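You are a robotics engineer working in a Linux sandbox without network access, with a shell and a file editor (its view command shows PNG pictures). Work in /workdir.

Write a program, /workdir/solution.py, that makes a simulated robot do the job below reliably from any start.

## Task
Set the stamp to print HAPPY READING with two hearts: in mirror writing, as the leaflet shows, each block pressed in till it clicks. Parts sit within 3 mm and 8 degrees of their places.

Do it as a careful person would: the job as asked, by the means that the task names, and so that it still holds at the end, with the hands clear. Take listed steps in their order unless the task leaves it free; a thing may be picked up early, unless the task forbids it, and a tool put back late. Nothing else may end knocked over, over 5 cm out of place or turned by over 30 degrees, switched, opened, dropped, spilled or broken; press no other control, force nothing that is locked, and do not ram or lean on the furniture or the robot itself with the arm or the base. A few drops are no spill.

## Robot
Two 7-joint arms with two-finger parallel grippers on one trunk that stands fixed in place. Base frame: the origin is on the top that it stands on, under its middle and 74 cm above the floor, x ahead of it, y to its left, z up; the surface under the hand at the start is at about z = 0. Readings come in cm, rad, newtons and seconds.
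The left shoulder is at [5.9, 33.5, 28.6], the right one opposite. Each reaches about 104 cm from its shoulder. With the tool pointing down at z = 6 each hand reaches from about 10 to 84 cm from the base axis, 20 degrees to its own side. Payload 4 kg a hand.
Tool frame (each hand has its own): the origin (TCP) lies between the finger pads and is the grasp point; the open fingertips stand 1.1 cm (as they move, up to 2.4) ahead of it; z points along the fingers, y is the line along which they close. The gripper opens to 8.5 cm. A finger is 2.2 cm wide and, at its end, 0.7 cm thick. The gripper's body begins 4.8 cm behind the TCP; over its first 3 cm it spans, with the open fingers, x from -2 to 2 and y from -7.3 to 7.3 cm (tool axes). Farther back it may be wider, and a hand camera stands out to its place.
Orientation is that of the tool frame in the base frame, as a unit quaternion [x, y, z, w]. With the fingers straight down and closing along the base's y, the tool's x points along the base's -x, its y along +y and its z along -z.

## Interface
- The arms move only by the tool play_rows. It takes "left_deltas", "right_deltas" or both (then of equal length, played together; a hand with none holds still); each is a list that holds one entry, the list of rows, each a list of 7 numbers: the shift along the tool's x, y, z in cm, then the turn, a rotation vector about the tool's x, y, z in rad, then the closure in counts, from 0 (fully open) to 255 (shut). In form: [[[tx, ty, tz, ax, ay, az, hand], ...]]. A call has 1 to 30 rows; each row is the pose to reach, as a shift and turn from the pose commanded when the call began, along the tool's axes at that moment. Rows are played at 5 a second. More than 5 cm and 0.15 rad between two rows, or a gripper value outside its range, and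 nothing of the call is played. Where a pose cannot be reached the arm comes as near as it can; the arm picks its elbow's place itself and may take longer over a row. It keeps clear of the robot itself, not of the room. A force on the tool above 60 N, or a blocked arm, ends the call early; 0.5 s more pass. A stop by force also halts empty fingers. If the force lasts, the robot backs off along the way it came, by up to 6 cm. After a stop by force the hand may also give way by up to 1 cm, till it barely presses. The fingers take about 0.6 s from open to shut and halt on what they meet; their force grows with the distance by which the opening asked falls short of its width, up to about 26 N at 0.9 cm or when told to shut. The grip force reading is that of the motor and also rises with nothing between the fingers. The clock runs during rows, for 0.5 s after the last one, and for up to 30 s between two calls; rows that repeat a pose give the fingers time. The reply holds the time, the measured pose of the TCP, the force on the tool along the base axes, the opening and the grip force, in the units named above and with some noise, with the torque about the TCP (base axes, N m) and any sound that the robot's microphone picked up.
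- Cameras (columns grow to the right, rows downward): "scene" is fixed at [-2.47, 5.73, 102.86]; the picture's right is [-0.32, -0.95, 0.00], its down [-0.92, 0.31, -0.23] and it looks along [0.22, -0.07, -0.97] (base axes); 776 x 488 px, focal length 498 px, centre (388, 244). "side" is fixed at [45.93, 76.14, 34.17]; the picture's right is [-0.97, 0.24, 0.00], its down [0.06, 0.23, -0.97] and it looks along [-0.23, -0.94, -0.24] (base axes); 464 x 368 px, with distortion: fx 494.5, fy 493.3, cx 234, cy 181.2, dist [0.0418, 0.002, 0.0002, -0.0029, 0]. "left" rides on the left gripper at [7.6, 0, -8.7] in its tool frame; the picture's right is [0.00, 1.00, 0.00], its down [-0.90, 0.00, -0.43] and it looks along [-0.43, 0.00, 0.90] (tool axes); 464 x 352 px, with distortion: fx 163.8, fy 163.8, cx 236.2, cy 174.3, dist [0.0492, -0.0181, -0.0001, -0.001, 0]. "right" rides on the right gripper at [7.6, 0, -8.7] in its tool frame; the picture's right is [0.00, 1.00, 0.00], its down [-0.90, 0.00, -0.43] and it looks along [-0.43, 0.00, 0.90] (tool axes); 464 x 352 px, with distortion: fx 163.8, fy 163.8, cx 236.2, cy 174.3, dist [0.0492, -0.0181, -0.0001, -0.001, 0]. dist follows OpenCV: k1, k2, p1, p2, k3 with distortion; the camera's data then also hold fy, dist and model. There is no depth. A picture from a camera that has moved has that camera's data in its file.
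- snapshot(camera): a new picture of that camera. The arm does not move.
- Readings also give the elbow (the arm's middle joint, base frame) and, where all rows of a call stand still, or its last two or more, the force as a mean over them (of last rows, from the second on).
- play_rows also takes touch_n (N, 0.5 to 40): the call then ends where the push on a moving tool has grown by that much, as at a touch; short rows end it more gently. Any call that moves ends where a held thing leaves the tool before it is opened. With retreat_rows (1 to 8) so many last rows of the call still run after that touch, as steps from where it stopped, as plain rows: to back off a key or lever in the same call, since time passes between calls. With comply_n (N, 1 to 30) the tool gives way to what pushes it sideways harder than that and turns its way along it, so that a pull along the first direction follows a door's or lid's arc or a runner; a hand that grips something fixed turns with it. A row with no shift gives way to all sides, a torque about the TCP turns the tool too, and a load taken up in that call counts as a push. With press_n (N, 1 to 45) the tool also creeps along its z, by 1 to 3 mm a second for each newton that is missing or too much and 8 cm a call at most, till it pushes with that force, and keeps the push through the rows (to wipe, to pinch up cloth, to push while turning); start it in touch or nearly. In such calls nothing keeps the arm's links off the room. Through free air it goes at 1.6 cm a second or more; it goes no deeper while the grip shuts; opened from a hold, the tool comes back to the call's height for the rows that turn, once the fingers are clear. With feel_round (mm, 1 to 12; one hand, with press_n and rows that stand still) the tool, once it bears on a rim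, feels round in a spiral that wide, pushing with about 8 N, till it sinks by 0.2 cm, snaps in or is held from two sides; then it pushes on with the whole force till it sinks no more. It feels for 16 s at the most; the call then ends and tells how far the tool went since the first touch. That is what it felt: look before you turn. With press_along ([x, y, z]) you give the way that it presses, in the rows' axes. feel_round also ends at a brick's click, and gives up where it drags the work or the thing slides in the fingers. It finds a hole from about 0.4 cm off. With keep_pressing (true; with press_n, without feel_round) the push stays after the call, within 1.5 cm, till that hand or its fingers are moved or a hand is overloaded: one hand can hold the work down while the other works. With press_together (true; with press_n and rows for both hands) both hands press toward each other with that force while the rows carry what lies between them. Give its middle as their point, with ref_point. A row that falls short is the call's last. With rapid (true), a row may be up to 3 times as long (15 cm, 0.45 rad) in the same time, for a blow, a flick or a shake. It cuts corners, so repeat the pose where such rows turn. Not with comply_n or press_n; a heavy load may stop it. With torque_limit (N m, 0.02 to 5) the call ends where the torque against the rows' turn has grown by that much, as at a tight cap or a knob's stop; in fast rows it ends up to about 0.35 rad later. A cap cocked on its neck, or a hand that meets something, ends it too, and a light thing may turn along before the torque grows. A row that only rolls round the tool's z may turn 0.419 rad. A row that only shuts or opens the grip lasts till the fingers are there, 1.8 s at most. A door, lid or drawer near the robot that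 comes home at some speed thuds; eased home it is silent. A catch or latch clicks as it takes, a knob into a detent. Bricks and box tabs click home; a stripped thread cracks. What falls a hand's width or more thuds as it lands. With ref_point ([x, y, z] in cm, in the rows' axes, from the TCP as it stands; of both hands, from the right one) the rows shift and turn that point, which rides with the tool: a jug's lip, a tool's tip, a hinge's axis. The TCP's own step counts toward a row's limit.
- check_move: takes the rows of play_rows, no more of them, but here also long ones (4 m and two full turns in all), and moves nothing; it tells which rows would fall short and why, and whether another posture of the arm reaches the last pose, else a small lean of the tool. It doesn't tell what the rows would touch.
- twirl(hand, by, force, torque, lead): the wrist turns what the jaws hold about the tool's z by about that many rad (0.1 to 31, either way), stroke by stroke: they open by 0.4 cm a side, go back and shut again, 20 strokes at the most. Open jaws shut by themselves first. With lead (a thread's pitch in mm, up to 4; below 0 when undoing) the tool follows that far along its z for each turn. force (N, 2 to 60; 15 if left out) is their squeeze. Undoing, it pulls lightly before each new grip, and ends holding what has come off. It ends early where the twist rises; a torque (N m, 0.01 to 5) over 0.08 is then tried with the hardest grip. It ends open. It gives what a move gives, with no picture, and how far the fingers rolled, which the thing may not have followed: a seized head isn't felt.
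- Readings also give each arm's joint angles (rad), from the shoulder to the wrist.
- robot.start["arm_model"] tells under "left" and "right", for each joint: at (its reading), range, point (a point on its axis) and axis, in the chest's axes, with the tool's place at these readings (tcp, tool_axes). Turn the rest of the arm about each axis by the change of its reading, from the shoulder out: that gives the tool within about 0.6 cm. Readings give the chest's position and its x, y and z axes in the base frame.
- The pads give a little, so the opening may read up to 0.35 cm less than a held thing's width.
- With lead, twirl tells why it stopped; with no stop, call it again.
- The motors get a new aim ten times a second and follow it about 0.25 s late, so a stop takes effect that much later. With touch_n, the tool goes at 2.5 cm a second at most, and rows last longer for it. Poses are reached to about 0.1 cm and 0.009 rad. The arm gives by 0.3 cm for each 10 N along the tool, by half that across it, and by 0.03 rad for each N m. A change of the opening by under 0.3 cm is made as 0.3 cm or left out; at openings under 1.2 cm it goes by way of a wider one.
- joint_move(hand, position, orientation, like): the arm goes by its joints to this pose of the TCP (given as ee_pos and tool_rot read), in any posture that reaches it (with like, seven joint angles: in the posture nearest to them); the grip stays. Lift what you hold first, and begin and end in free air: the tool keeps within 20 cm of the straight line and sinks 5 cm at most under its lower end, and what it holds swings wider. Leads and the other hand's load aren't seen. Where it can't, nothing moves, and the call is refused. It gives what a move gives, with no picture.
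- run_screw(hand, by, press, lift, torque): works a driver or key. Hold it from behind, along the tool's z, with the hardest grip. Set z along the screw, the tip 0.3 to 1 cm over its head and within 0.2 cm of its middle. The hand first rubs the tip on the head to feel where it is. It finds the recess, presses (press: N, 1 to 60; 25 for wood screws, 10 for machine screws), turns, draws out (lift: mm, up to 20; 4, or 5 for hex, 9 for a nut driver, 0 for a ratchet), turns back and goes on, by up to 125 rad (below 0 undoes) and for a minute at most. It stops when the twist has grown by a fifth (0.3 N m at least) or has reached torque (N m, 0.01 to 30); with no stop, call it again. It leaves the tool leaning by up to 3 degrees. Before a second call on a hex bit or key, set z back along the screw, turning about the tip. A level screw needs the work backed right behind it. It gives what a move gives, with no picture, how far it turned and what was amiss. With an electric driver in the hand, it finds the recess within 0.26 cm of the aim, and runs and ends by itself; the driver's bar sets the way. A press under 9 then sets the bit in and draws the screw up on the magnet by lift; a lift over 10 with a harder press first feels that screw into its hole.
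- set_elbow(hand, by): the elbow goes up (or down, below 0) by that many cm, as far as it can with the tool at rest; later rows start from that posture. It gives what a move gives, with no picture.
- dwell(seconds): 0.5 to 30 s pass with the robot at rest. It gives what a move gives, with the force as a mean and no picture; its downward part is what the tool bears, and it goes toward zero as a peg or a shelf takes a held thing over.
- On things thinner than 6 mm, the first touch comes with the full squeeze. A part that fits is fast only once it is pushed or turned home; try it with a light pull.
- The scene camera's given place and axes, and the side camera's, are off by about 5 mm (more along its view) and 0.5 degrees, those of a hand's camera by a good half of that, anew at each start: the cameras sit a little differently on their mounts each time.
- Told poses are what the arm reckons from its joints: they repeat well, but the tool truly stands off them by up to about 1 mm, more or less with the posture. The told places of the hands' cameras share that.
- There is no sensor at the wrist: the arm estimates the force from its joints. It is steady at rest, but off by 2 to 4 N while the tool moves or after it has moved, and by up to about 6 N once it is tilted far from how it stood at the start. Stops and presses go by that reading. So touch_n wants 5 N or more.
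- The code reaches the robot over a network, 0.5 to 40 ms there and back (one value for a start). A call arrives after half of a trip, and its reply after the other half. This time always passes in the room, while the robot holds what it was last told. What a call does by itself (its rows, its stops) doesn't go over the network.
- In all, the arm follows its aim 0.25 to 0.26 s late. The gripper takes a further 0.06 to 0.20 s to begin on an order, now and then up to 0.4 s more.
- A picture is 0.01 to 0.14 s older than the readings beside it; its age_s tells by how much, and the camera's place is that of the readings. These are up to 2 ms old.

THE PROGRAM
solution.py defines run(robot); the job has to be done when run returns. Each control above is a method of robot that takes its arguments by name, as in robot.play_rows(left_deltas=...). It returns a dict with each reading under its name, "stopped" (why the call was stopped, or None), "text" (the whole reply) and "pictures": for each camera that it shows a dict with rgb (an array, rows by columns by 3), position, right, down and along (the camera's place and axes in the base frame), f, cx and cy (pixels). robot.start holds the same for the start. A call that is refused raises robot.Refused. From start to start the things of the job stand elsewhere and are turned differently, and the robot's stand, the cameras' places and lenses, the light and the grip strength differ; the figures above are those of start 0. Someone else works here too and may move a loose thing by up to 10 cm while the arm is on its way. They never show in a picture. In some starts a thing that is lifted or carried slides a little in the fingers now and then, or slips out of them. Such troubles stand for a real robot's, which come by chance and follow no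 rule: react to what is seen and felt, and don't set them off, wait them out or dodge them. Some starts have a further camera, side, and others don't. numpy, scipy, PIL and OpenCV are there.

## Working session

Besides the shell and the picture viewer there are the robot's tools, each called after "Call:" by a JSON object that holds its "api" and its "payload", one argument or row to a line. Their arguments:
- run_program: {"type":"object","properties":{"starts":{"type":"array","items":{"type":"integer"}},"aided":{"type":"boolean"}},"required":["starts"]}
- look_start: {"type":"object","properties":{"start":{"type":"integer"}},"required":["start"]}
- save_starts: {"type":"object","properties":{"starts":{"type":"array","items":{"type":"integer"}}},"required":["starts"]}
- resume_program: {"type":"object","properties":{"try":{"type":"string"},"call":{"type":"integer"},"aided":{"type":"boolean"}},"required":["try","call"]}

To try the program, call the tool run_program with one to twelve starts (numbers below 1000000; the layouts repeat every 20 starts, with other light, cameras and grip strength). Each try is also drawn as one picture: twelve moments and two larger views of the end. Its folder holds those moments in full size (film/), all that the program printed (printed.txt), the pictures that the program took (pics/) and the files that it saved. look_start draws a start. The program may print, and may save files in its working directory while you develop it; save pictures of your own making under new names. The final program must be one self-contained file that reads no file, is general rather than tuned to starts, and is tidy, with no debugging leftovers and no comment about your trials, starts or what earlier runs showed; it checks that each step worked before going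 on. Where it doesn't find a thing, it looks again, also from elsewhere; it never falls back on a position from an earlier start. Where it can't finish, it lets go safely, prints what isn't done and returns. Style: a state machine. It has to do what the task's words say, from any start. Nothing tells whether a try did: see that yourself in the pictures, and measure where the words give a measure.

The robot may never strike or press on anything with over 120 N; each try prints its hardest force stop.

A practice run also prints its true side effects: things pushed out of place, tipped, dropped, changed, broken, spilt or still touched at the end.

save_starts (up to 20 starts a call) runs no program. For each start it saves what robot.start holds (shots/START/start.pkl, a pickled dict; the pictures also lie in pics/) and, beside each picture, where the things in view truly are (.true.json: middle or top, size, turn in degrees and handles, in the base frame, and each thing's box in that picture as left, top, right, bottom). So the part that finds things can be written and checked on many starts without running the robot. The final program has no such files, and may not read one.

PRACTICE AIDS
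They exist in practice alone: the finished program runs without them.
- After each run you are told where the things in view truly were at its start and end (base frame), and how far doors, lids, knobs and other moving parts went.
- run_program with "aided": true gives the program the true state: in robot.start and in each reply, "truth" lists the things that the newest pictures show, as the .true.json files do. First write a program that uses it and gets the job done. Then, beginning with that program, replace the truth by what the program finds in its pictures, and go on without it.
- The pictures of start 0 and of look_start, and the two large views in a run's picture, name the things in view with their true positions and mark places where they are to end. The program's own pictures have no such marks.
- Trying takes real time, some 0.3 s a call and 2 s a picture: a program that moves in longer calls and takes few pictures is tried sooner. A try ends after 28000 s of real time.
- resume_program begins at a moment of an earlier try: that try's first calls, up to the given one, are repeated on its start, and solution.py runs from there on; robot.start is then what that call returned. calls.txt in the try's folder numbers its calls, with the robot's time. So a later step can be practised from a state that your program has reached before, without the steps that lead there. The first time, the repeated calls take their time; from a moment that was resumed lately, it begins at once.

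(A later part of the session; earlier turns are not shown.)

```bash
cd /workdir && cat src/80_job*
```

```text
# ---------------------------------------------------------------- the job

MOST_MISHAPS = 60
MOST_MISHAPS = 20  #DBG
MOST_TRIES = 14          # for one socket


class Job:
    """The state machine. Each state is a method that returns the next; a mishap leads to recover."""

    def __init__(self, robot):
        self.robot, self.cell = robot, Cell(robot.start)
        CELL.append(self.cell)  #DBG
        self.hands = [Hand(name, robot, self.cell) for name in ("left", "right")]
        self.hands[0].other, self.hands[1].other = self.hands[::-1]
        self.hand = self.hands[0]
        self.uncalibrated = list(self.hands)
        self.slot = self.block = self.plan = None
        self.views = []                  # of the block that is being taken
        self.attempts = []               # the poses in which blocks were to be taken
        self.hindrances = []             # sockets, and the poses of blocks in the way of the one for each
        self.search_eyes = []            # where the camera has searched from
        self.searches, self.tries, self.regrips = Counter(), Counter(), Counter()     # by socket
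        self.clicks = 0                  # heard before the block went in
        self.unconfirmed = False         # a block has been let go in its socket, but not been seen there
        self.unpressed = set()           # sockets whose block has not clicked

    def run(self):
        state, mishaps = self.locate, 0
        while state is not None:
            log(state.__name__, self.hand.name, self.slot)  #DBG
            try:
                state = state()
            except (Mishap, self.robot.Refused) as mishap:
                print(f"{state.__name__}: {mishap}")
                log('MISHAP', mishap); dump(self, f'{state.__name__}: {mishap}')  #DBG
                self.hand.failed_goals.append(self.hand.goal)
                mishaps += 1
                state = self.recover if mishaps < MOST_MISHAPS else None
        self.finish()

    # ------------------------------------------------------------ looking

    def use(self, hand):
        self.hand = hand.other
        hand.other.park()
        self.hand = hand

    def see(self):
        """Take a picture with the working hand and note what it shows."""
        view, held = self.hand.snapshot(), self.hand.load_boxes()
        if self.cell.shows_mount(view, held) and self.cell.track_mount(view, held) is None:
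            raise Mishap("the mount is not where it was")
        return view, self.cell.observe(view, held)

    def look(self, point, height, earlier=(), hands=None):
        self.go_above(point, height, earlier, hands)
        return self.see()

    def go_above(self, point, height, earlier, hands):
        """Bring a camera to where it sees the point from above, with the hand that gets there best."""
        options = [(cost + 1.5 * (hand is not self.hand), hand, pose, posture)
                   for hand in hands or self.hands for cost, pose, posture in hand.viewpoints(point, height, earlier)[:3]]
        for _, hand, pose, posture in sorted(options, key=lambda option: option[0]):
            self.use(hand)
            try:
                hand.travel(pose, posture, FULLY_OPEN if hand.load is None else None)
            except NoWay:
                continue
            return
        raise Mishap("no hand can look there")

    def scene_view(self, picture):
        arms = [box for hand in self.hands for box in hand.arm.boxes(*hand.joints)]
        return View(picture, told_pose(picture), TRUNK + arms, colour_cast(picture))

    def locate(self):
        """Find the mat and the mount roughly; failing that, look again from higher up."""
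        pictures = self.robot.start["pictures"]
        for _ in range(3):
            views = [self.scene_view(pictures["scene"])] + [hand.view(pictures[hand.name]) for hand in self.hands]
            if self.cell.find_mat(views, 0.05):
                self.cell.mount = self.cell.spot_mount(views)
            if self.cell.mount is not None:
                self.cell.forget_search()
                return self.calibrate
            for hand in self.hands:
                hand.move(nudged(hand.aim, [-3, 3 * np.sign(hand.arm.shoulder[1]), 4, 0, 0, 0.2]))
            pictures = {name: self.robot.snapshot(camera=name)["pictures"][name] for name in ("scene", "left", "right")}
        print("The mat and the mount were not found.")
        return None

    def calibrate(self):
        """Learn how a hand's camera sits on it, from the mount seen with the wrist turned three ways."""
        hand, cell, views, marks = self.uncalibrated[0], self.cell, [], []
        self.use(hand)
        for roll in np.array([1.7, 0, -1.7]) * np.sign(hand.joints[6] + 1e-9):
            poses = frame(cell.mount[:3, 3] + 6.5 * Z, spin(Z, np.radians(np.arange(0, 360, 15))) @ TOOL_DOWN) @ frame(-2.5 * X)
            postures, cost = hand.postures(poses[:, None])
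            best = np.argmin(cost + 3 * np.abs(postures[:, 6] - roll))
            if np.isinf(cost[best]):
                poses = shifted(poses, 6 * (poses[0, :3, 3] - hand.arm.shoulder) * [1, 1, 0] / 20)
                postures, cost = hand.postures(poses[:, None])
                best = np.argmin(cost + 3 * np.abs(postures[:, 6] - roll))
            hand.travel(poses[best], postures[best], FULLY_OPEN)
            views.append(hand.snapshot())
            marks.append(cell.track_mount(views[-1], doubt=6))
            if marks[-1] is None:
                raise Mishap("the mount is not where it was seen")
        correction, mount, miss = calibrate(views, marks, level(*cell.mount[:2, 3], MOUNT_TOP, yaw_of(cell.mount)))
        log('  calibration', difference(np.eye(4), correction)[:3], '%.2f' % miss)  #DBG
        if miss > 0.4:
            raise Mishap("the views of the mount do not agree")
        hand.camera, cell.mount = hand.camera @ correction, mount
        self.uncalibrated.remove(hand)
        for view in views:
            view.pose = view.pose @ correction
        cell.find_mat(views)
        for view in views:
            cell.observe(view)
        return self.choose

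    def find_mount(self):
        """Look for the mount from several sides, and with the scene camera."""
        hand, cell, eyes = self.hand, self.cell, []
        for height in (20, 26, 17, 30):
            self.go_above(cell.mount[:3, 3], height, eyes, None if hand.load is None else [hand])
            view = self.hand.snapshot()
            if cell.track_mount(view, hand.load_boxes(), doubt=6) is not None:
                cell.observe(view, hand.load_boxes())
                return self.choose
            eyes.append(view.eye)
            guess = cell.spot_mount([view, self.scene_view(self.robot.snapshot(camera="scene")["pictures"]["scene"])])
            cell.mount = cell.mount if guess is None else guess
        raise Mishap("the mount was not found")

    def search(self):
        """Look at a part of the top that has not been seen lately, near where the wanted block was last."""
        cell = self.cell
        if not len(cell.unseen) or (self.searches[self.slot] == 0 and self.search_eyes):
            cell.forget_search()
        self.searches[self.slot] += 1
        clue = cell.last_seen.get(TEXT[self.slot]) if cell.seated or self.tries else None
        worth = (length(cell.unseen[:, None] - cell.unseen) < 12).sum(1) - 0.2 * length(cell.unseen - self.hand.pose[:3, 3])
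        worth -= 0.5 * length(cell.unseen - cell.mat[:3, 3] + 8 * X) if clue is None else 2 * length(cell.unseen - clue)
        point = cell.unseen[worth.argmax()]
        cell.unseen = cell.unseen[length(cell.unseen - point) > 5]
        view, _ = self.look(point, 23, self.search_eyes)
        self.search_eyes.append(view.eye)
        cell.find_mat([view])
        log('  search', point, len(cell.loose), ''.join(b.label or '?' for b in cell.loose))  #DBG
        return self.choose

    # ------------------------------------------------------------ taking a block

    def choose(self):
        """Take up what is unfinished; else decide on the next socket, and on the block to handle for it."""
        cell = self.cell
        for unfinished, state in ((cell.mount_is_lost, self.find_mount), (self.uncalibrated, self.calibrate),
                                  (self.hand.load is not None, self.carry), (self.unconfirmed, self.confirm)):
            if unfinished:
                return state
        open_slots = [slot for slot in range(len(TEXT))
                      if slot not in cell.seated and self.tries[slot] < MOST_TRIES and self.searches[slot] < 45]
        if not open_slots:
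            return self.review
        self.slot = open_slots[0]
        if len(cell.loose) + len(cell.seated) < len(TEXT) and len(self.search_eyes) < 8 and not self.tries:
            return self.search
        hindering = [block for block in cell.loose if self.is_in_the_way(block)]
        wanted = [block for block in cell.loose if block.label == TEXT[self.slot]]
        unread = [block for block in cell.loose if block.label is None]
        if not (hindering or wanted or unread):
            return self.search
        self.block = min(hindering or wanted or unread, key=lambda block: apart(block.pose, cell.mount)
                         + 30 * sum(apart(block.pose, pose) < 2 for pose in self.attempts))
        return self.inspect

    def is_in_the_way(self, block):
        return (within(self.cell.mount, MOUNT, block.pose[:3, 3], 0.3)
                or any(slot == self.slot and apart(block.pose, pose) < 1.5 for slot, pose in self.hindrances))

    def best_plan(self, block):
        """Straight to the socket if the block is the wanted one and can go there, or else to a free place."""
        def best(plans):
            return min(filter(None, plans), key=lambda plan: plan.cost + 1.5 * (plan.hand is not self.hand), default=None)

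        plan = best(plan_setting(hand, block, self.slot) for hand in self.hands if block.label == TEXT[self.slot])
        if plan is None or plan.cost > 18:
            plan = best([plan] + [plan_staging(hand, block, GRIPS) for hand in self.hands])
        return plan or best(plan_staging(hand, block, rough_grips(block)) for hand in self.hands)

    def spot_block(self, view, seen):
        """Take the block that the picture shows at the chosen one's place as the chosen one."""
        point = self.block.pose[:3, 3]
        there = [block for block in seen if in_line(view, block.pose[:3, 3], point, 2.2)]
        block = min(there, key=lambda block: length(view.at_height(block.pose[:3, 3], point[2]) - point), default=None)
        self.cell.replace(self.cell.nearest(point if block is None else block.pose[:3, 3], 1.4), block)
        self.block = block
        return block is not None

    def others(self, rounding):
        return self.cell.stamp(rounding) + self.cell.loose_boxes(self.block, rounding)

    def update_block(self, block):
        self.cell.replace(self.block, block)
        self.block = block

    def fit_chosen_body(self, views):
        """The pose of the chosen block by its wood; it matches no better than the last picture bears it out."""
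        point = self.block.pose[:3, 3]
        support, others = self.cell.support(point), self.others(0.15)
        body = fit_body(views, point * [1, 1, 0] + support * Z, others, support > MAT[2])
        log('  body %.2f tilt %.0f' % (body.match, np.degrees(np.arccos(np.clip(body.pose[2, 2], -1, 1)))), body.pose[:3, 3])  #DBG
        return body._replace(match=min(body.match, body_match(views[-1], body.pose, others, support > MAT[2])))

    def inspect(self):
        """Look at the chosen block from straight above, from more sides if its face is not up, and plan."""
        self.views = []
        plan = self.best_plan(self.block) if self.block.label else None
        hands = [plan.hand] if plan else None
        for _ in range(3):
            view, seen = self.look(self.block.pose[:3, 3], 15, [view.eye for view in self.views], hands)
            self.views.append(view)
            if not self.spot_block(view, seen):
                print("A block is not where it was seen.")
                self.searches[self.slot] += self.searches[self.slot] > 0
                return self.choose
            if self.block.label:
                break
        else:
            body = self.fit_chosen_body(self.views)
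            self.update_block(body if body.match > 0.7 else None)
            if self.block is None:
                raise Mishap("what looked like a block is none")
        log('  block', self.block.label, '%.2f' % self.block.match, self.block.pose[:3, 3])  #DBG
        if self.block.label not in (None, TEXT[self.slot]) and not self.is_in_the_way(self.block):
            return self.choose
        return self.decide

    def decide(self):
        """Plan the grip; where there is none, the neighbours are to be cleared away first."""
        if self.tries[self.slot] >= MOST_TRIES:
            return self.choose
        self.tries[self.slot] += 1
        self.attempts.append(self.block.pose)
        self.plan = self.best_plan(self.block)
        if self.plan is not None:
            log('  plan', self.plan.hand.name, 'cost %.1f' % self.plan.cost, 'set' if self.plan.rest is None else 'stage', 'angle', self.plan.grip.angle, 'open %.1f' % self.plan.grip.opening)  #DBG
            return self.approach
        self.hindrances += [(self.slot, other.pose) for other in self.cell.loose if 0 < apart(other.pose, self.block.pose) < 6]
        raise Mishap("there is no way to take the block")

    def measure(self, view):
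        """The chosen block by the earlier pictures and this one."""
        block, views = self.block, self.views + [view]
        if block.label is None:
            body = self.fit_chosen_body(views)
            agrees = body.pose[:3, 2] @ block.pose[:3, 2] > 0.97 and apart(body.pose, block.pose) < 0.35
            return block._replace(match=body.match) if agrees else body
        fits = [match_face(views[-2:], standing_on(views[-2], block, support).pose, block.label, [0.3, 0.3, 0, 0, 0, 0.1])
                for support in SUPPORTS]
        return max(fits, key=lambda fit: fit.match)

    def approach(self):
        """Go to just short of the block, and see that it still lies as planned with room around it."""
        hand, grip, planned = self.plan.hand, self.plan.grip, self.block
        self.use(hand)
        tool = planned.pose @ grip.tool
        hand.travel(backed_off(tool), self.plan.posture, grip.opening, [tool, shifted(tool, APPROACH * Z)])
        view, seen = self.see()
        self.block = self.cell.nearest(planned.pose[:3, 3], 1.6)
        self.update_block(planned)
        block = self.measure(view)
        log('  near %.2f' % block.match, difference(planned.pose, block.pose), 'z %.2f' % block.pose[2, 3])  #DBG
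        if block.match < (0.8 if block.label else 0.7):
            self.spot_block(view, seen)
            raise Mishap("the block does not lie as it did")
        self.update_block(block)
        tool = self.block.pose @ grip.tool
        as_planned = length(difference(planned.pose, block.pose)[3:]) < 0.2 and hand.can_reach(tool)
        room = clearance(hand, tool[None], grip, self.cell.things(self.block), grip.opening)[0]
        return self.grasp if as_planned and room > 0.05 else self.decide

    def grasp(self):
        hand, grip, block = self.hand, self.plan.grip, self.block
        tool = block.pose @ grip.tool
        if apart(hand.aim, backed_off(tool)) > 0.2:
            hand.move(backed_off(tool))
        if hand.touch(tool, 12) > 0.35:
            raise Mishap("the fingers met something on their way")
        hand.set_opening(0.0)
        log('  width %.2f' % hand.width, 'off', difference(tool, hand.pose))  #DBG
        if not 1.8 < hand.width < (3.7 if grip.axis is None else 2.6):
            raise Mishap("the fingers did not close on the block")
        hand.load = frame((inverse(hand.pose) @ block.pose)[:3, 3] * [1, 0, 1], grip.tool[:3, :3].T)
        self.cell.replace(block)
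        hand.move(shifted(hand.aim, 2.5 * Z))
        return self.carry

    # ------------------------------------------------------------ putting it down or in

    def check_hold(self):
        if self.hand.width < 1.5:
            raise Mishap("the block slipped out")

    def carry(self):
        """Bring the held block to above its socket."""
        hand = self.hand
        self.check_hold()
        if self.plan.in_seat is None:
            return self.put_down
        tool = self.seated_tool()
        postures, cost = hand.postures(np.array([[hover_above(tool), tool]]))
        if np.isinf(cost[0]):
            return self.put_down
        try:
            hand.travel(hover_above(tool), postures[0], then=[tool])
        except NoWay as mishap:
            raise self.give_back(str(mishap)) from None
        return self.align

    def put_down(self):
        """Put the held block on a free place of the mat."""
        hand, grip, cell = self.hand, self.plan.grip, self.cell
        self.check_hold()
        rest = np.eye(3) if self.plan.rest is None else self.plan.rest
        self.plan = self.plan._replace(in_seat=None)
        cost, goal, posture = plan_putting(hand, grip, rest, free_spots(cell, None), hand.joints)
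        if np.isinf(cost):
            raise Mishap("there is no place to put the block")
        tool = goal @ inverse(hand.load)
        hand.travel(shifted(tool, APPROACH * Z), posture, then=[tool, backed_off(tool)])
        self.see()
        if hand.room(tool[None], hand.skin(), cell.things()[2:])[0] < 0.4:
            raise Mishap("the place for the block is taken")
        short = hand.touch(tool, 6)
        log('  put', goal[:3, 3], 'short %.2f' % short, 'push %.1f' % hand.push)  #DBG
        if short > 0.9:
            raise Mishap("the block met something on its way down")
        self.check_hold()
        hand.let_go()
        hand.move(backed_off(hand.aim))
        self.block = Reading(0, None, frame(goal[:3, 3]))
        cell.replace(None, self.block)
        return self.inspect

    def seated_tool(self):
        return self.cell.seat(self.slot) @ self.plan.in_seat @ inverse(self.hand.load)

    def give_back(self, reason):
        """A mishap after which the held block is put down and taken afresh."""
        self.plan = self.plan._replace(in_seat=None)
        self.regrips[self.slot] += 1
        return Mishap(reason)

    def check_load(self, view):
        """Measure where the block sits between the fingers. One that has slid may have tipped, too."""
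        hand = self.hand
        held = hand.pose @ hand.load
        reading = fit_face([view], held, self.block.label, [0.3, 0.3, 0, 0, 0, 0.1], ink_by_colour)
        shift = (reading.pose[:3, 3] - held[:3, 3]) @ hand.pose[:3, :3]
        log('  held %.2f' % reading.match, np.round(shift * 10, 2), 'mm', 'width %.2f' % hand.width)  #DBG
        if reading.match < 0.62 or length(shift) > 0.14 + 0.06 * self.regrips[self.slot]:
            raise self.give_back("the block has slid in the fingers")
        hand.load = shifted(hand.load, 0.4 * shift[0] * X)

    def align(self):
        """See that neither the block nor the mount has moved, and bring the peg down to just above the socket."""
        hand, cell = self.hand, self.cell
        for lowered in (False, True):
            self.check_hold()
            view, planned = hand.snapshot(), self.seated_tool()
            lost = cell.track_mount(view, hand.load_boxes()) is None
            change = difference(planned, self.seated_tool())
            log('  mount', change, lost)  #DBG
            if lost or np.abs(change * [1, 1, 1, 5, 5, 5]).max() > (0.25 if lowered else 0.6):
                raise Mishap("the mount has moved")
            self.check_load(view)
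            if not lowered:
                aside = -0.1 * cell.mount[:3, 0] * (self.slot - 1 in cell.seated and self.slot + 1 not in cell.seated)
                hand.steer(shifted(hover_above(self.seated_tool()), aside - 0.5 * Z))
                if hand.touch(shifted(hand.aim, (MOUNT_TOP + 1.0 - CLEAR_HEIGHT) * Z), 8) > 0.3:
                    raise self.give_back("the block met something above its socket")
        return self.insert

    def insert(self):
        """Lower the peg into the socket and press till it clicks."""
        hand, tool = self.hand, self.seated_tool()
        self.clicks = self.cell.clicks
        for height in (0.3, 0.13):
            hand.steer(shifted(tool, (PEG[2] + height) * Z))
            log('  steer', difference(tool, hand.pose))  #DBG
        hand.move(shifted(hand.aim, -0.55 * Z), step=0.2, pressing=True)
        log('  enter', difference(tool, hand.pose), 'lag %.2f push %.1f' % (hand.pose[2, 3] - hand.aim[2, 3], hand.push))  #DBG
        if hand.pose[2, 3] - tool[2, 3] > PEG[2] - 0.25:
            hand.feel_round()
            log('  felt', difference(tool, hand.pose))  #DBG
            if hand.pose[2, 3] - tool[2, 3] > PEG[2] - 0.3:
                raise self.give_back("the peg did not find its socket")
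        self.check_hold()
        self.cell.seated.add(self.slot)
        self.unpressed.add(self.slot)
        self.unconfirmed = True
        try:
            if self.cell.clicks == self.clicks:
                hand.press(17)
            log('  pressed', difference(tool, hand.pose), self.cell.clicks - self.clicks)  #DBG
        finally:
            hand.let_go()
        hand.move(hover_above(tool))
        return self.confirm

    def confirm(self):
        """See that the block sits in its socket; if it has not clicked, it is to be pressed from above."""
        cell = self.cell
        if cell.clicks > self.clicks:
            self.unpressed.discard(self.slot)
        view, _ = self.see()
        if cell.read_seat(view, self.slot) < 0.8:
            view, _ = self.look(cell.seat(self.slot)[:3, 3], 15, hands=[self.hand])
            if cell.read_seat(view, self.slot) < 0.8:
                cell.seated.discard(self.slot)
                self.unpressed.discard(self.slot)
                self.unconfirmed = False
                cell.observe(view)
                raise Mishap("the block is not in its socket")
        self.unconfirmed = self.slot in self.unpressed
        return self.press_home if self.unconfirmed else self.choose

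    def press_home(self):
        """Press on the block's face with shut fingers, harder than any click takes."""
        hand, cell = self.hand, self.cell
        seat = cell.seat(self.slot)
        tools = seat @ frame((BLOCK[2] / 2 + fingertip(0)) * Z, spin(Z, [0, np.pi]) @ TOOL_DOWN)
        postures, cost = hand.postures(np.stack([shifted(tools, 2 * Z), tools], 1))
        best = np.argmin(cost + hand.effort(postures))
        hand.travel(shifted(tools[best], 2 * Z), postures[best], 0.0, [tools[best]])
        self.see()
        if apart(seat, cell.seat(self.slot)) > 0.3:
            raise Mishap("the mount has moved")
        hand.move(shifted(tools[best], 0.3 * Z))
        hand.press(47)
        self.unpressed.discard(self.slot)
        hand.opening = 3.0
        hand.move(shifted(tools[best], 2.5 * Z))
        return self.confirm

    # ------------------------------------------------------------ ending and recovering

    def review(self):
        """Read the whole stamp once more; a socket that does not show its block is done again."""
        cell, doubtful, eyes = self.cell, set(self.cell.seated), []
        for _ in range(3):
            if doubtful:
                view, _ = self.look(np.mean([cell.seat(slot)[:3, 3] for slot in doubtful], 0), 17, eyes)
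                doubtful = {slot for slot in doubtful if cell.read_seat(view, slot) < 0.8}
                eyes.append(view.eye)
        cell.seated -= doubtful
        return self.choose if doubtful else None

    def recover(self):
        """Get clear of whatever the hand is at, and take up the job again."""
        hand, cell = self.hand, self.cell
        if cell.mount is None:
            return self.locate
        if hand.load is not None and hand.width < 1.5:
            cell.last_seen[TEXT[self.slot]] = hand.pose[:3, 3] * [1, 1, 0]
            self.searches[self.slot] = 0
            hand.load = None
        if hand.load is None and hand.opening == 0 and hand.width > 1:
            hand.let_go()
        hand.withdraw()
        return self.choose

    def finish(self):
        """Let go of anything still held, clear the hands away, and tell what is not done."""
        steps = [self.put_down] * (self.hand.load is not None) + [self.hand.withdraw, self.hand.park]
        for step in steps if self.cell.mount is not None else ():
            try:
                step()
            except (Mishap, self.robot.Refused) as mishap:
                print(f"finish: {mishap}")
        missing = [f"{TEXT[slot]} (socket {slot + 1})" for slot in range(len(TEXT))
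                   if slot not in self.cell.seated or slot in self.unpressed]
        print("Not done: " + ", ".join(missing) if missing else "The stamp is set.")


def run(robot):
    Job(robot).run()
```

```bash
cd /workdir && cat src/30_arm* src/60_hand*
```

```text
# ---------------------------------------------------------------- the robot's shape and reach

TRUNK = [rod((0, 0, -5), (0, 0, 5), 5.2), span_box((-11, -2.8, 8.2), (7.4, 2.8, 10.9)),
         rod((0.3, 0, 11), (-20, 0, 80), 2.0)]
HOUSINGS = [span_box((5.5, -2, -12.3), (9.8, 2, -7.8)), span_box((-6.2, -2, -12.5), (-3, 2, -7.5)),
            span_box((-3.8, -4.2, -15), (3.8, 4.2, -7.2)), span_box((0, -4.6, -18.5), (8, 4.6, -15))]
PALM = span_box((-2, -4.2, -15), (2, 4.2, -5.5))
CAMERA_SPOT = np.array([7.6, 0, -8.7])
TWISTS = (0.0, 0.5, -0.5, 1.0, -1.0)     # of the upper arm; at 0 the elbow stands highest


def fingertip(opening):
    """How far the fingertips stand ahead of the TCP; the fingers swing on links of 5.75 cm."""
    return np.sqrt(5.75 ** 2 - (opening / 2 - 0.55) ** 2) - 3.32


def finger_boxes(opening):
    tip, inner = fingertip(opening), opening / 2
    links = [(1.1, 0.72, -1.0, 0.0), (1.1, 1.15, -2.2, -1.0), (1.35, 1.7, -3.6, -2.2),
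             (1.35, 3.0, -5.4, -3.6), (2.0, 1.4, -9.5, -4.6), (1.4, min(4.0, 7.3 - inner), -11.0, -5.4)]
    return [span_box((-width, side * inner, tip + back), (width, side * (inner + thickness), tip + front))
            for width, thickness, back, front in links for side in (1, -1)]


@functools.lru_cache
def gripper_skin(opening):
    boxes = finger_boxes(opening) + HOUSINGS
    return np.vstack([box_skin(box, 0.56 if k < 4 else 1.4 if k < 8 else 2.3) for k, box in enumerate(boxes)])


class Arm:
    """The kinematics of one arm, for many postures at once."""

    def __init__(self, model, chest):
        self.at, self.limits = np.array(model["at"]), np.array(model["range"])
        self.points = np.array(model["point"]) + chest
        self.axes = np.array(model["axis"]) / length(model["axis"])[:, None]
        self.tool = frame(np.array(model["tcp"]) + chest, np.array(model["tool_axes"]).T)
        self.shoulder = np.append(self.points[0, :2], self.points[1, 2])
        self.upper, self.fore = length(self.points[[3, 5]] - self.points[[1, 3]])
        self.wrist = length(self.points[5] - self.tool[:3, 3])
        self.pedestal = [rod(self.shoulder * [1, 1, 0], self.shoulder - 13 * Z, 4.8),
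                         rod(self.shoulder - 6 * Z, self.shoulder, 6.5)]

    def forward(self, joints):
        """The tool's poses, and a point on each joint's axis and its direction."""
        rotation, shift, points, axes = np.eye(3)[None].repeat(len(joints), 0), 0, [], []
        for k in range(7):
            points.append(rotation @ self.points[k] + shift)
            axes.append(rotation @ self.axes[k])
            rotation = rotation @ spin(self.axes[k], joints[:, k] - self.at[k])
            shift = points[-1] - rotation @ self.points[k]
        return frame(shift, rotation) @ self.tool, np.stack(points, 1), np.stack(axes, 1)

    def pose(self, joints):
        return self.forward(joints[None])[0][0]

    def solve(self, poses, twist):
        """The joints that reach each pose with this twist of the upper arm, and how far they miss it."""
        target, pointing = poses[:, :3, 3], poses[:, :3, 2]
        wrist = target - self.wrist * pointing - self.shoulder
        out = length(wrist[:, :2])
        span = np.clip(length(wrist), 20, self.upper + self.fore - 0.5)
        joints = np.zeros((len(poses), 7))
        joints[:, 0] = np.arctan2(wrist[:, 1], wrist[:, 0]) * np.sign(self.axes[0, 2])
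        joints[:, 3] = np.arccos((span ** 2 - self.upper ** 2 - self.fore ** 2) / (2 * self.upper * self.fore))
        joints[:, 1] = np.arctan2(out, wrist[:, 2]) - np.arcsin(self.fore * np.sin(joints[:, 3]) / span)
        lean = np.arctan2((pointing[:, :2] * wrist[:, :2]).sum(1) / out, -pointing[:, 2])
        joints[:, 5] = np.pi - lean - joints[:, 1] - joints[:, 3]
        free = [0, 1, 3, 4, 5]
        for turn in range(15):
            joints[:, 2] = twist * min(1, turn / 4)
            tool, points, axes = self.forward(joints)
            error = np.hstack([target - tool[:, :3, 3], 30 * (pointing - tool[:, :3, 2])])
            rates = np.concatenate([np.cross(axes, tool[:, None, :3, 3] - points),
                                    30 * np.cross(axes, tool[:, None, :3, 2])], 2)[:, free]
            step = np.linalg.solve(rates @ rates.swapaxes(1, 2) + 2 * np.eye(5), rates @ error[..., None])[..., 0]
            joints[:, free] += step / np.maximum(1, 2 * np.abs(step).max(1, keepdims=True))
        tool, _, axes = self.forward(joints)
        joints[:, 6] = np.arctan2((np.cross(tool[:, :3, 0], poses[:, :3, 0]) * axes[:, 6]).sum(1),
                                  (tool[:, :3, 0] * poses[:, :3, 0]).sum(1))
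        return joints, length(error)

    def follow(self, joints, poses):
        """The postures that rows through these poses lead to: the joints move as little as they can."""
        postures = []
        for pose in poses:
            for _ in range(3):
                tool, points, axes = (part[0] for part in self.forward(joints[None]))
                error = (difference(tool, pose).reshape(2, 3) @ tool[:3, :3].T * [[1], [30]]).ravel()
                rates = np.hstack([np.cross(axes, tool[:3, 3] - points), 30 * axes])
                joints = joints + rates @ np.linalg.solve(rates.T @ rates + 0.5 * np.eye(6), error)
            postures.append(joints)
        return np.array(postures)

    def slack(self, joints):
        """How far the nearest joint is from its end."""
        return np.minimum(joints - self.limits[:, 0], self.limits[:, 1] - joints).min(-1)

    def link_gap(self, joints, boxes):
        """How far the links stay from the boxes, and the wrist from the arm's own pedestal."""
        tool, points, _ = self.forward(joints)
        flange = tool[:, :3, 3] - 14 * tool[:, :3, 2]
        share = np.linspace(0, 1, 7)[:, None]
        links = [start[:, None] + share * (end - start)[:, None] for start, end in
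                 ((points[:, 2], points[:, 3]), (points[:, 3], points[:, 5]), (points[:, 5], flange))]
        return np.min([gap(links[0], boxes, 14).min(1) - 6.0, gap(links[1], boxes, 14).min(1) - 5.5,
                       gap(links[2], boxes + self.pedestal, 14).min(1) - 4.8], 0)

    @functools.lru_cache
    def boxes(self, *joints):
        """The room that the arm takes in one posture."""
        tool, points, _ = (part[0] for part in self.forward(np.array([joints])))
        return self.pedestal + [rod(points[1], points[3], 6.0), rod(points[3], points[5], 5.5),
                                rod(points[5], tool[:3, 3] - 12 * tool[:3, 2], 5.0),
                                span_box((-6, -7, -18), (10, 7, 2), tool)]


# ---------------------------------------------------------------- moving

CLEAR_HEIGHT = 6.0      # above the mount, its blocks and whatever lies about
PARKING = np.array([0, -0.5, 0, 1.5, 0, 0.9, 0])
HOVERING = np.array([0, 0.15, 0, 1.9, 0, 1.1, 0])


class Mishap(Exception):
    """A step did not go as planned."""


class NoWay(Mishap):
    """The hand has not moved, because no free way was found."""


class Hand:
    """One arm with its gripper and camera: plans its ways and moves along them."""

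    def __init__(self, name, robot, cell):
        self.name, self.robot, self.cell = name, robot, cell
        self.arm = Arm(robot.start["arm_model"][name], np.array(robot.start["chest position"]))
        self.other = None
        cell.footings += self.arm.pedestal
        self.aim = self.pose             # the pose last commanded
        self.opening = FULLY_OPEN        # the opening last commanded
        self.load = None                 # the pose of the held block in the tool's frame
        self.goal = self.pose            # of the latest travel
        self.failed_goals = []           # those at or on the way to which something went wrong
        self.parking = PARKING + 0.2 * np.sign(self.arm.axes[0, 2] * self.arm.shoulder[1]) * np.eye(7)[0]
        self.parking_spot = self.arm.pose(self.parking)[:3, 3]
        self.camera = inverse(self.pose) @ told_pose(robot.start["pictures"][name])      # in the tool's frame
        self.cast = colour_cast(robot.start["pictures"][name])

    def reading(self, name):
        return np.array(self.cell.readings[f"{self.name}_{name}"], float)

    @property
    def pose(self):
        return frame(self.reading("ee_pos"), Rotation.from_quat(self.reading("tool_rot")).as_matrix())

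    @property
    def joints(self):
        return self.reading("joint angles")

    @property
    def push(self):
        return self.reading("ft_force")[2]

    @property
    def width(self):
        return float(self.reading("width"))

    @property
    def parked(self):
        return length(self.reading("ee_pos") - self.parking_spot) < 3

    def load_boxes(self):
        return [] if self.load is None else moved_boxes(self.pose @ self.load, BLOCK_BOXES, 0.3)

    def view(self, picture):
        fingers = moved_boxes(self.pose, finger_boxes(self.width) + [PALM], 0.05)
        blinds = fingers + self.cell.footings + self.other.arm.boxes(*self.other.joints)
        return View(picture, self.pose @ self.camera, blinds, self.cast)

    def snapshot(self):
        reply = self.robot.snapshot(camera=self.name)
        record(self, reply)  #DBG
        return self.view(self.cell.note(reply)["pictures"][self.name])

    def structure(self):
        """What the whole arm has to stay well clear of; the other arm parks before this one works."""
        other = self.other
        return TRUNK + self.cell.surroundings() + other.arm.boxes(*other.joints if other.parked else other.parking)

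    def skin(self, opening=None):
        if self.load is None:
            return gripper_skin(round(self.opening if opening is None else opening, 1))
        return np.vstack([gripper_skin(round(self.width, 1)), place(self.load, BLOCK_SKIN)])

    def room(self, poses, skin, things, margin=0.5):
        """The clearance of the gripper at each pose: from the things, and less a margin from the structure."""
        points = place(poses, skin)
        return np.minimum(gap(points, things, 1.5), gap(points, self.structure() + self.arm.pedestal, 2.5) - margin).min(-1)

    def postures(self, sequences):
        """For each sequence of nearby poses, the best posture at its first and a cost, infinite if there is none."""
        count, steps = sequences.shape[:2]
        twist = np.repeat(TWISTS, count * steps)
        joints, miss = self.arm.solve(np.tile(sequences.reshape(-1, 4, 4), (len(TWISTS), 1, 1)), twist)
        slack, room = self.arm.slack(joints), self.arm.link_gap(joints, self.structure() + [TABLE])
        cost = (np.abs(twist) + 6 * np.maximum(0, 0.25 - slack) + 0.4 * np.maximum(0, 4 - room)
                + 4 * np.maximum(0, 0.55 - joints[:, 3]) + 5 * np.maximum(0, 0.3 - np.abs(joints[:, 5])))
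        cost[(miss > 0.3) | (slack < 0.04) | (room < 1) | (joints[:, 3] < 0.3)] = np.inf
        joints = joints.reshape(len(TWISTS), count, steps, 7)
        cost = cost.reshape(len(TWISTS), count, steps).max(2)
        cost[np.ptp(joints, axis=2).max(-1) > 0.9] = np.inf
        for failed in self.failed_goals:
            cost += 4 * ((apart(sequences, failed) < 2) & (np.abs(sequences - failed)[..., :3, :3].max((2, 3)) < 0.15)).any(1)
        best = cost.argmin(0), np.arange(count)
        return joints[best][:, 0], cost[best]

    def rows(self, poses):
        closure = float(np.clip(255 * (1 - self.opening / FULLY_OPEN), 0, 255))
        return {f"{self.name}_deltas": [[[*map(float, row), closure] for row in difference(self.aim, poses)]]}

    def play(self, poses, pressing=False, **options):
        """Go through the poses. Unless it is pressing, the hand has to arrive."""
        for first in range(0, len(poses), 30):
            batch = poses[first:first + 30]
            reply = self.cell.note(self.robot.play_rows(**self.rows(batch), **options))
            self.aim = batch[-1]
            shift, turn = np.split(difference(self.aim, self.pose), 2)
            if reply["stopped"] or not pressing and (length(shift) > 0.45 or length(turn) > 0.05):
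                self.aim = self.pose
                raise Mishap(f"the {self.name} hand did not arrive: {reply['stopped'] or 'it fell short'}")

    def move(self, *poses, step=4.5, pressing=False):
        way = [straight(start, end, step) for start, end in zip((self.aim,) + poses, poses)]
        self.play(np.concatenate(way), pressing)

    def resume(self):
        """In free air, take up the measured pose where the commanded one has been lost track of."""
        if apart(self.aim, self.pose) > 0.15:
            self.aim = self.pose

    def touch(self, goal, force):
        """Go straight toward the goal till the push grows by this much. Gives how far short it stopped."""
        reply = self.cell.note(self.robot.play_rows(**self.rows(straight(self.aim, goal, 0.5)), touch_n=force))
        self.aim = self.pose if reply["stopped"] else goal
        return apart(self.pose, goal)

    def steer(self, goal):
        """A small step to the goal that makes up for what the hand is off its aim."""
        self.play((goal @ inverse(self.pose) @ self.aim)[None])

    def press(self, limit):
        """Push down step by step till it clicks or the push has grown to the limit, then ease off."""
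        rest, clicks = self.push, self.cell.clicks
        try:
            for _ in range(16):
                if self.cell.clicks > clicks or self.push - rest > limit:
                    break
                self.move(shifted(self.aim, -0.3 * Z), step=0.16, pressing=True)
                log('  press z %.2f push %.1f' % (self.pose[2, 3], self.push - rest), self.cell.clicks - clicks)  #DBG
        finally:
            self.move(shifted(self.aim, (self.pose[2, 3] - self.aim[2, 3]) * Z), step=0.6, pressing=True)

    def feel_round(self):
        """Bear lightly on a rim and feel round for the hole."""
        self.cell.note(self.robot.play_rows(**self.rows(self.aim[None].repeat(5, 0)), press_n=10, feel_round=3))
        log('  feel', [l for l in self.cell.readings['text'].splitlines() if not l.startswith(('left_', 'right_', 'chest'))])  #DBG
        self.aim = self.pose

    def set_opening(self, opening):
        self.opening = opening
        self.play(self.aim[None].repeat(2, 0), pressing=True)

    def let_go(self):
        self.load = None
        self.set_opening(min(FULLY_OPEN, max(self.width, BLOCK[0]) + 0.8))

    def withdraw(self):
        """Back away from the things: empty fingers along their length, a held block straight up."""
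        self.resume()
        depth = CLEAR_HEIGHT - place(self.pose, self.skin())[:, 2].min()
        if depth > 0.2:
            away = Z if self.load is not None else -self.pose[:3, 2]
            self.move(shifted(self.aim, min(depth, 4.5) * away), step=2.0, pressing=True)

    def can_reach(self, *poses):
        return "every row is in reach" in self.robot.check_move(**self.rows(np.array(poses)))["text"]

    def sweep(self, start, end):
        """Postures on the joints' straight way, about a row apart."""
        fine = start + np.linspace(0, 1, 60)[:, None] * (end - start)
        poses = self.arm.forward(fine)[0]
        steps = difference(poses[:-1], poses[1:])
        rows = np.cumsum(np.r_[0, np.maximum(length(steps[:, :3]) / 4.2, length(steps[:, 3:]) / 0.135) + 1e-6])
        share = np.interp(np.linspace(0, rows[-1], int(rows[-1]) + 2), rows, np.linspace(0, 1, 60))
        return start + share[:, None] * (end - start)

    def exits(self, pose, joints, skin, free):
        """Ever higher poses to which the hand gets from this one, upward or back along its fingers, with the postures."""
        lowest = place(pose, skin)[:, 2].min()
        for rise in np.unique(np.maximum(0, CLEAR_HEIGHT + np.array([0, 4, 10, 18]) - lowest)):
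            for away in (Z, pose[:3, 2] / min(pose[2, 2], -0.4)):
                climb = straight(pose, shifted(pose, rise * away), 2.0)
                postures = self.arm.follow(joints, climb)
                if free(climb, postures):
                    yield climb[-1], postures[-1]
                    break

    def wander(self, start, end, skin, free):
        """Postures between which straight ways of the joints are free, found by growing a tree from either end."""
        def joined(*pair):
            postures = self.sweep(*pair)
            poses = self.arm.forward(postures)[0]
            return place(poses, skin)[..., 2].min() > CLEAR_HEIGHT - 0.5 and free(poses, postures)

        random, trees = np.random.default_rng(0), ([[start]], [[end]])
        for turn in range(500):
            own, others = trees[turn % 2], trees[1 - turn % 2]
            path = own[random.integers(len(own))]
            step = path[-1] + random.normal(0, 0.25, 7) + 0.2 * (HOVERING - path[-1])
            if joined(path[-1], step):
                own.append(path + [step])
                nearest = min(others, key=lambda other: length(other[-1] - step))
                if joined(step, nearest[-1]):
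                    return (own[-1] + nearest[::-1])[::-1 if turn % 2 else 1]
        return None

    def ways(self, goal, posture, skin, free):
        """Ways to try, the shortest first: the poses above either end, and the postures to pass."""
        starts, ends = list(self.exits(self.aim, self.joints, skin, free)), list(self.exits(goal, posture, skin, free))
        pairs = sorted(itertools.product(starts, ends), key=lambda pair: pair[0][0][2, 3] + pair[1][0][2, 3])
        for shares, ((first, start), (last, end)) in itertools.product(([], [0.5], [0, 1]), pairs):
            between = [HOVERING + (start + share * (end - start)) * [1, 0, 0, 0, 0, 0, 1] for share in shares]
            yield first, last, [start, *between, end]
        for (first, start), (last, end) in pairs[len(pairs) // 2:][:1]:
            if stations := self.wander(start, end, skin, free):
                yield first, last, stations

    def route(self, goal, posture, skin, then):
        """The moves that lead through free air to the goal: arrays of poses for rows, or postures for the joints."""
        things, bounds, ends = self.cell.things(), self.structure() + [TABLE], np.array([self.joints, posture])
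        least_room = min(0.7, self.room(np.array([self.aim, goal]), skin, things, 0.2).min() - 0.1)
        least_gap = min(0.5, self.arm.link_gap(ends, bounds).min() - 0.3)
        least_slack = min(0.08, self.arm.slack(ends).min() - 0.03)

        def free(poses, postures):
            return (self.arm.slack(postures).min() > least_slack and self.arm.link_gap(postures, bounds).min() > least_gap
                    and self.room(poses, skin, things, 0.0).min() > least_room)

        by_joints = None
        for first, last, stations in self.ways(goal, posture, skin, free):
            joints = np.vstack([stations[:1]] + [self.sweep(*pair)[1:] for pair in zip(stations, stations[1:])])
            swung = self.arm.forward(joints)[0]
            lowest = place(swung, skin)[..., 2].min(1)
            even = np.linspace(lowest[0], lowest[-1], len(lowest)) if len(stations) == 2 else np.maximum(lowest, CLEAR_HEIGHT)
            corners = np.concatenate([[self.aim, first], shifted(swung, Z * (even - lowest)[:, None])[1:-1], [last, goal]])
            way = np.concatenate([straight(start, end, 4.8, 0.148) for start, end in zip(corners, corners[1:])
                                  if np.abs(difference(start, end)).max() > 1e-6] + [[goal]])
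            foreseen = self.arm.follow(self.joints, np.concatenate([way, np.reshape(then, (-1, 4, 4))]))
            as_planned = self.load is not None or np.abs(foreseen[len(way) - 1] - posture)[1:6].max() < 0.9
            if as_planned and np.abs(np.diff(foreseen, axis=0)).max(initial=0) < 0.5 and free(way, foreseen):
                return [np.concatenate([way, [goal]])]
            if by_joints is None and lowest.min() > CLEAR_HEIGHT - 0.7 and free(swung, joints):
                by_joints = [straight(self.aim, first), *stations[1:], np.concatenate([straight(last, goal), [goal]])]
                if self.load is None:
                    break
        if by_joints is None:
            raise NoWay(f"the {self.name} hand has no free way")
        return by_joints

    def travel(self, goal, posture, opening=None, then=()):
        """Go to the goal through free air, in a posture that also suits the poses to follow."""
        self.resume()
        self.goal = goal
        moves = self.route(goal, posture, self.skin(opening), then)
        self.opening = self.opening if opening is None else opening
        for move in moves:
            (self.swing if move.ndim == 1 else self.play)(move)

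    def swing(self, posture):
        """Go to a posture by the joints, in short hops; one that is refused is made by rows."""
        hops = int(np.abs((posture - self.joints) * [1, 1, 1, 1, 1, 1, 0.4]).max() / 0.8) + 1
        for joints in np.linspace(self.joints, posture, hops + 1)[1:]:
            pose = self.arm.pose(joints)
            try:
                reply = self.cell.note(self.robot.joint_move(
                    hand=self.name, position=pose[:3, 3].tolist(), like=joints.tolist(),
                    orientation=Rotation.from_matrix(pose[:3, :3]).as_quat().tolist()))
            except self.robot.Refused:
                log('  hop refused', self.joints, joints)  #DBG
                self.move(*self.arm.forward(self.sweep(self.joints, joints))[0][1:])
                continue
            self.aim = self.pose if reply["stopped"] else pose
            if reply["stopped"]:
                raise Mishap(f"the {self.name} arm was stopped: {reply['stopped']}")

    def effort(self, postures):
        """Roughly the seconds that it takes to get to each posture."""
        return (np.abs(postures - self.joints) * [2.5, 2.5, 1, 2, 1.5, 1.5, 1.4]).max(-1)

    def park(self):
        """Wait folded up on the arm's own side, out of the other's way."""
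        if not self.parked:
            posture = np.append(self.parking[:6], np.clip(self.joints[6], -1.5, 1.5))
            self.travel(self.arm.pose(posture), posture)

    def viewpoints(self, point, height, earlier=()):
        """Poses from which the camera sees the point from about this height, the best first, with costs."""
        options = list(itertools.product(np.radians(np.arange(0, 360, 30)), np.radians([0, 25, -25, 45]), (7.0, 3.0)))
        yaw, tilt, ahead = np.array(options).T
        rotations = spin(Z, yaw) @ TOOL_DOWN @ spin(Y, tilt)
        poses = frame(point, rotations) @ frame(-np.c_[ahead, 0 * ahead, 0 * ahead + height + CAMERA_SPOT[2]])
        postures, cost = self.postures(poses[:, None])
        cost += 2.5 * np.abs(tilt) + 0.1 * (7 - ahead) + 0.3 * self.effort(postures) + 0.25 * np.maximum(0, 12 - poses[:, 0, 3])
        cost[self.room(poses, self.skin(FULLY_OPEN), self.cell.things()) < 1.0] = np.inf
        eyes = place(poses, CAMERA_SPOT[None])[:, 0]
        cost[hidden(point, eyes, moved_boxes(np.eye(4), self.cell.footings, -0.3))] = np.inf
        for eye in earlier:
            cost += 4 * np.exp(-(length(eyes - eye) / (0.45 * height)) ** 2)
        return [(cost[k], poses[k], postures[k]) for k in np.argsort(cost) if np.isfinite(cost[k])]
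```

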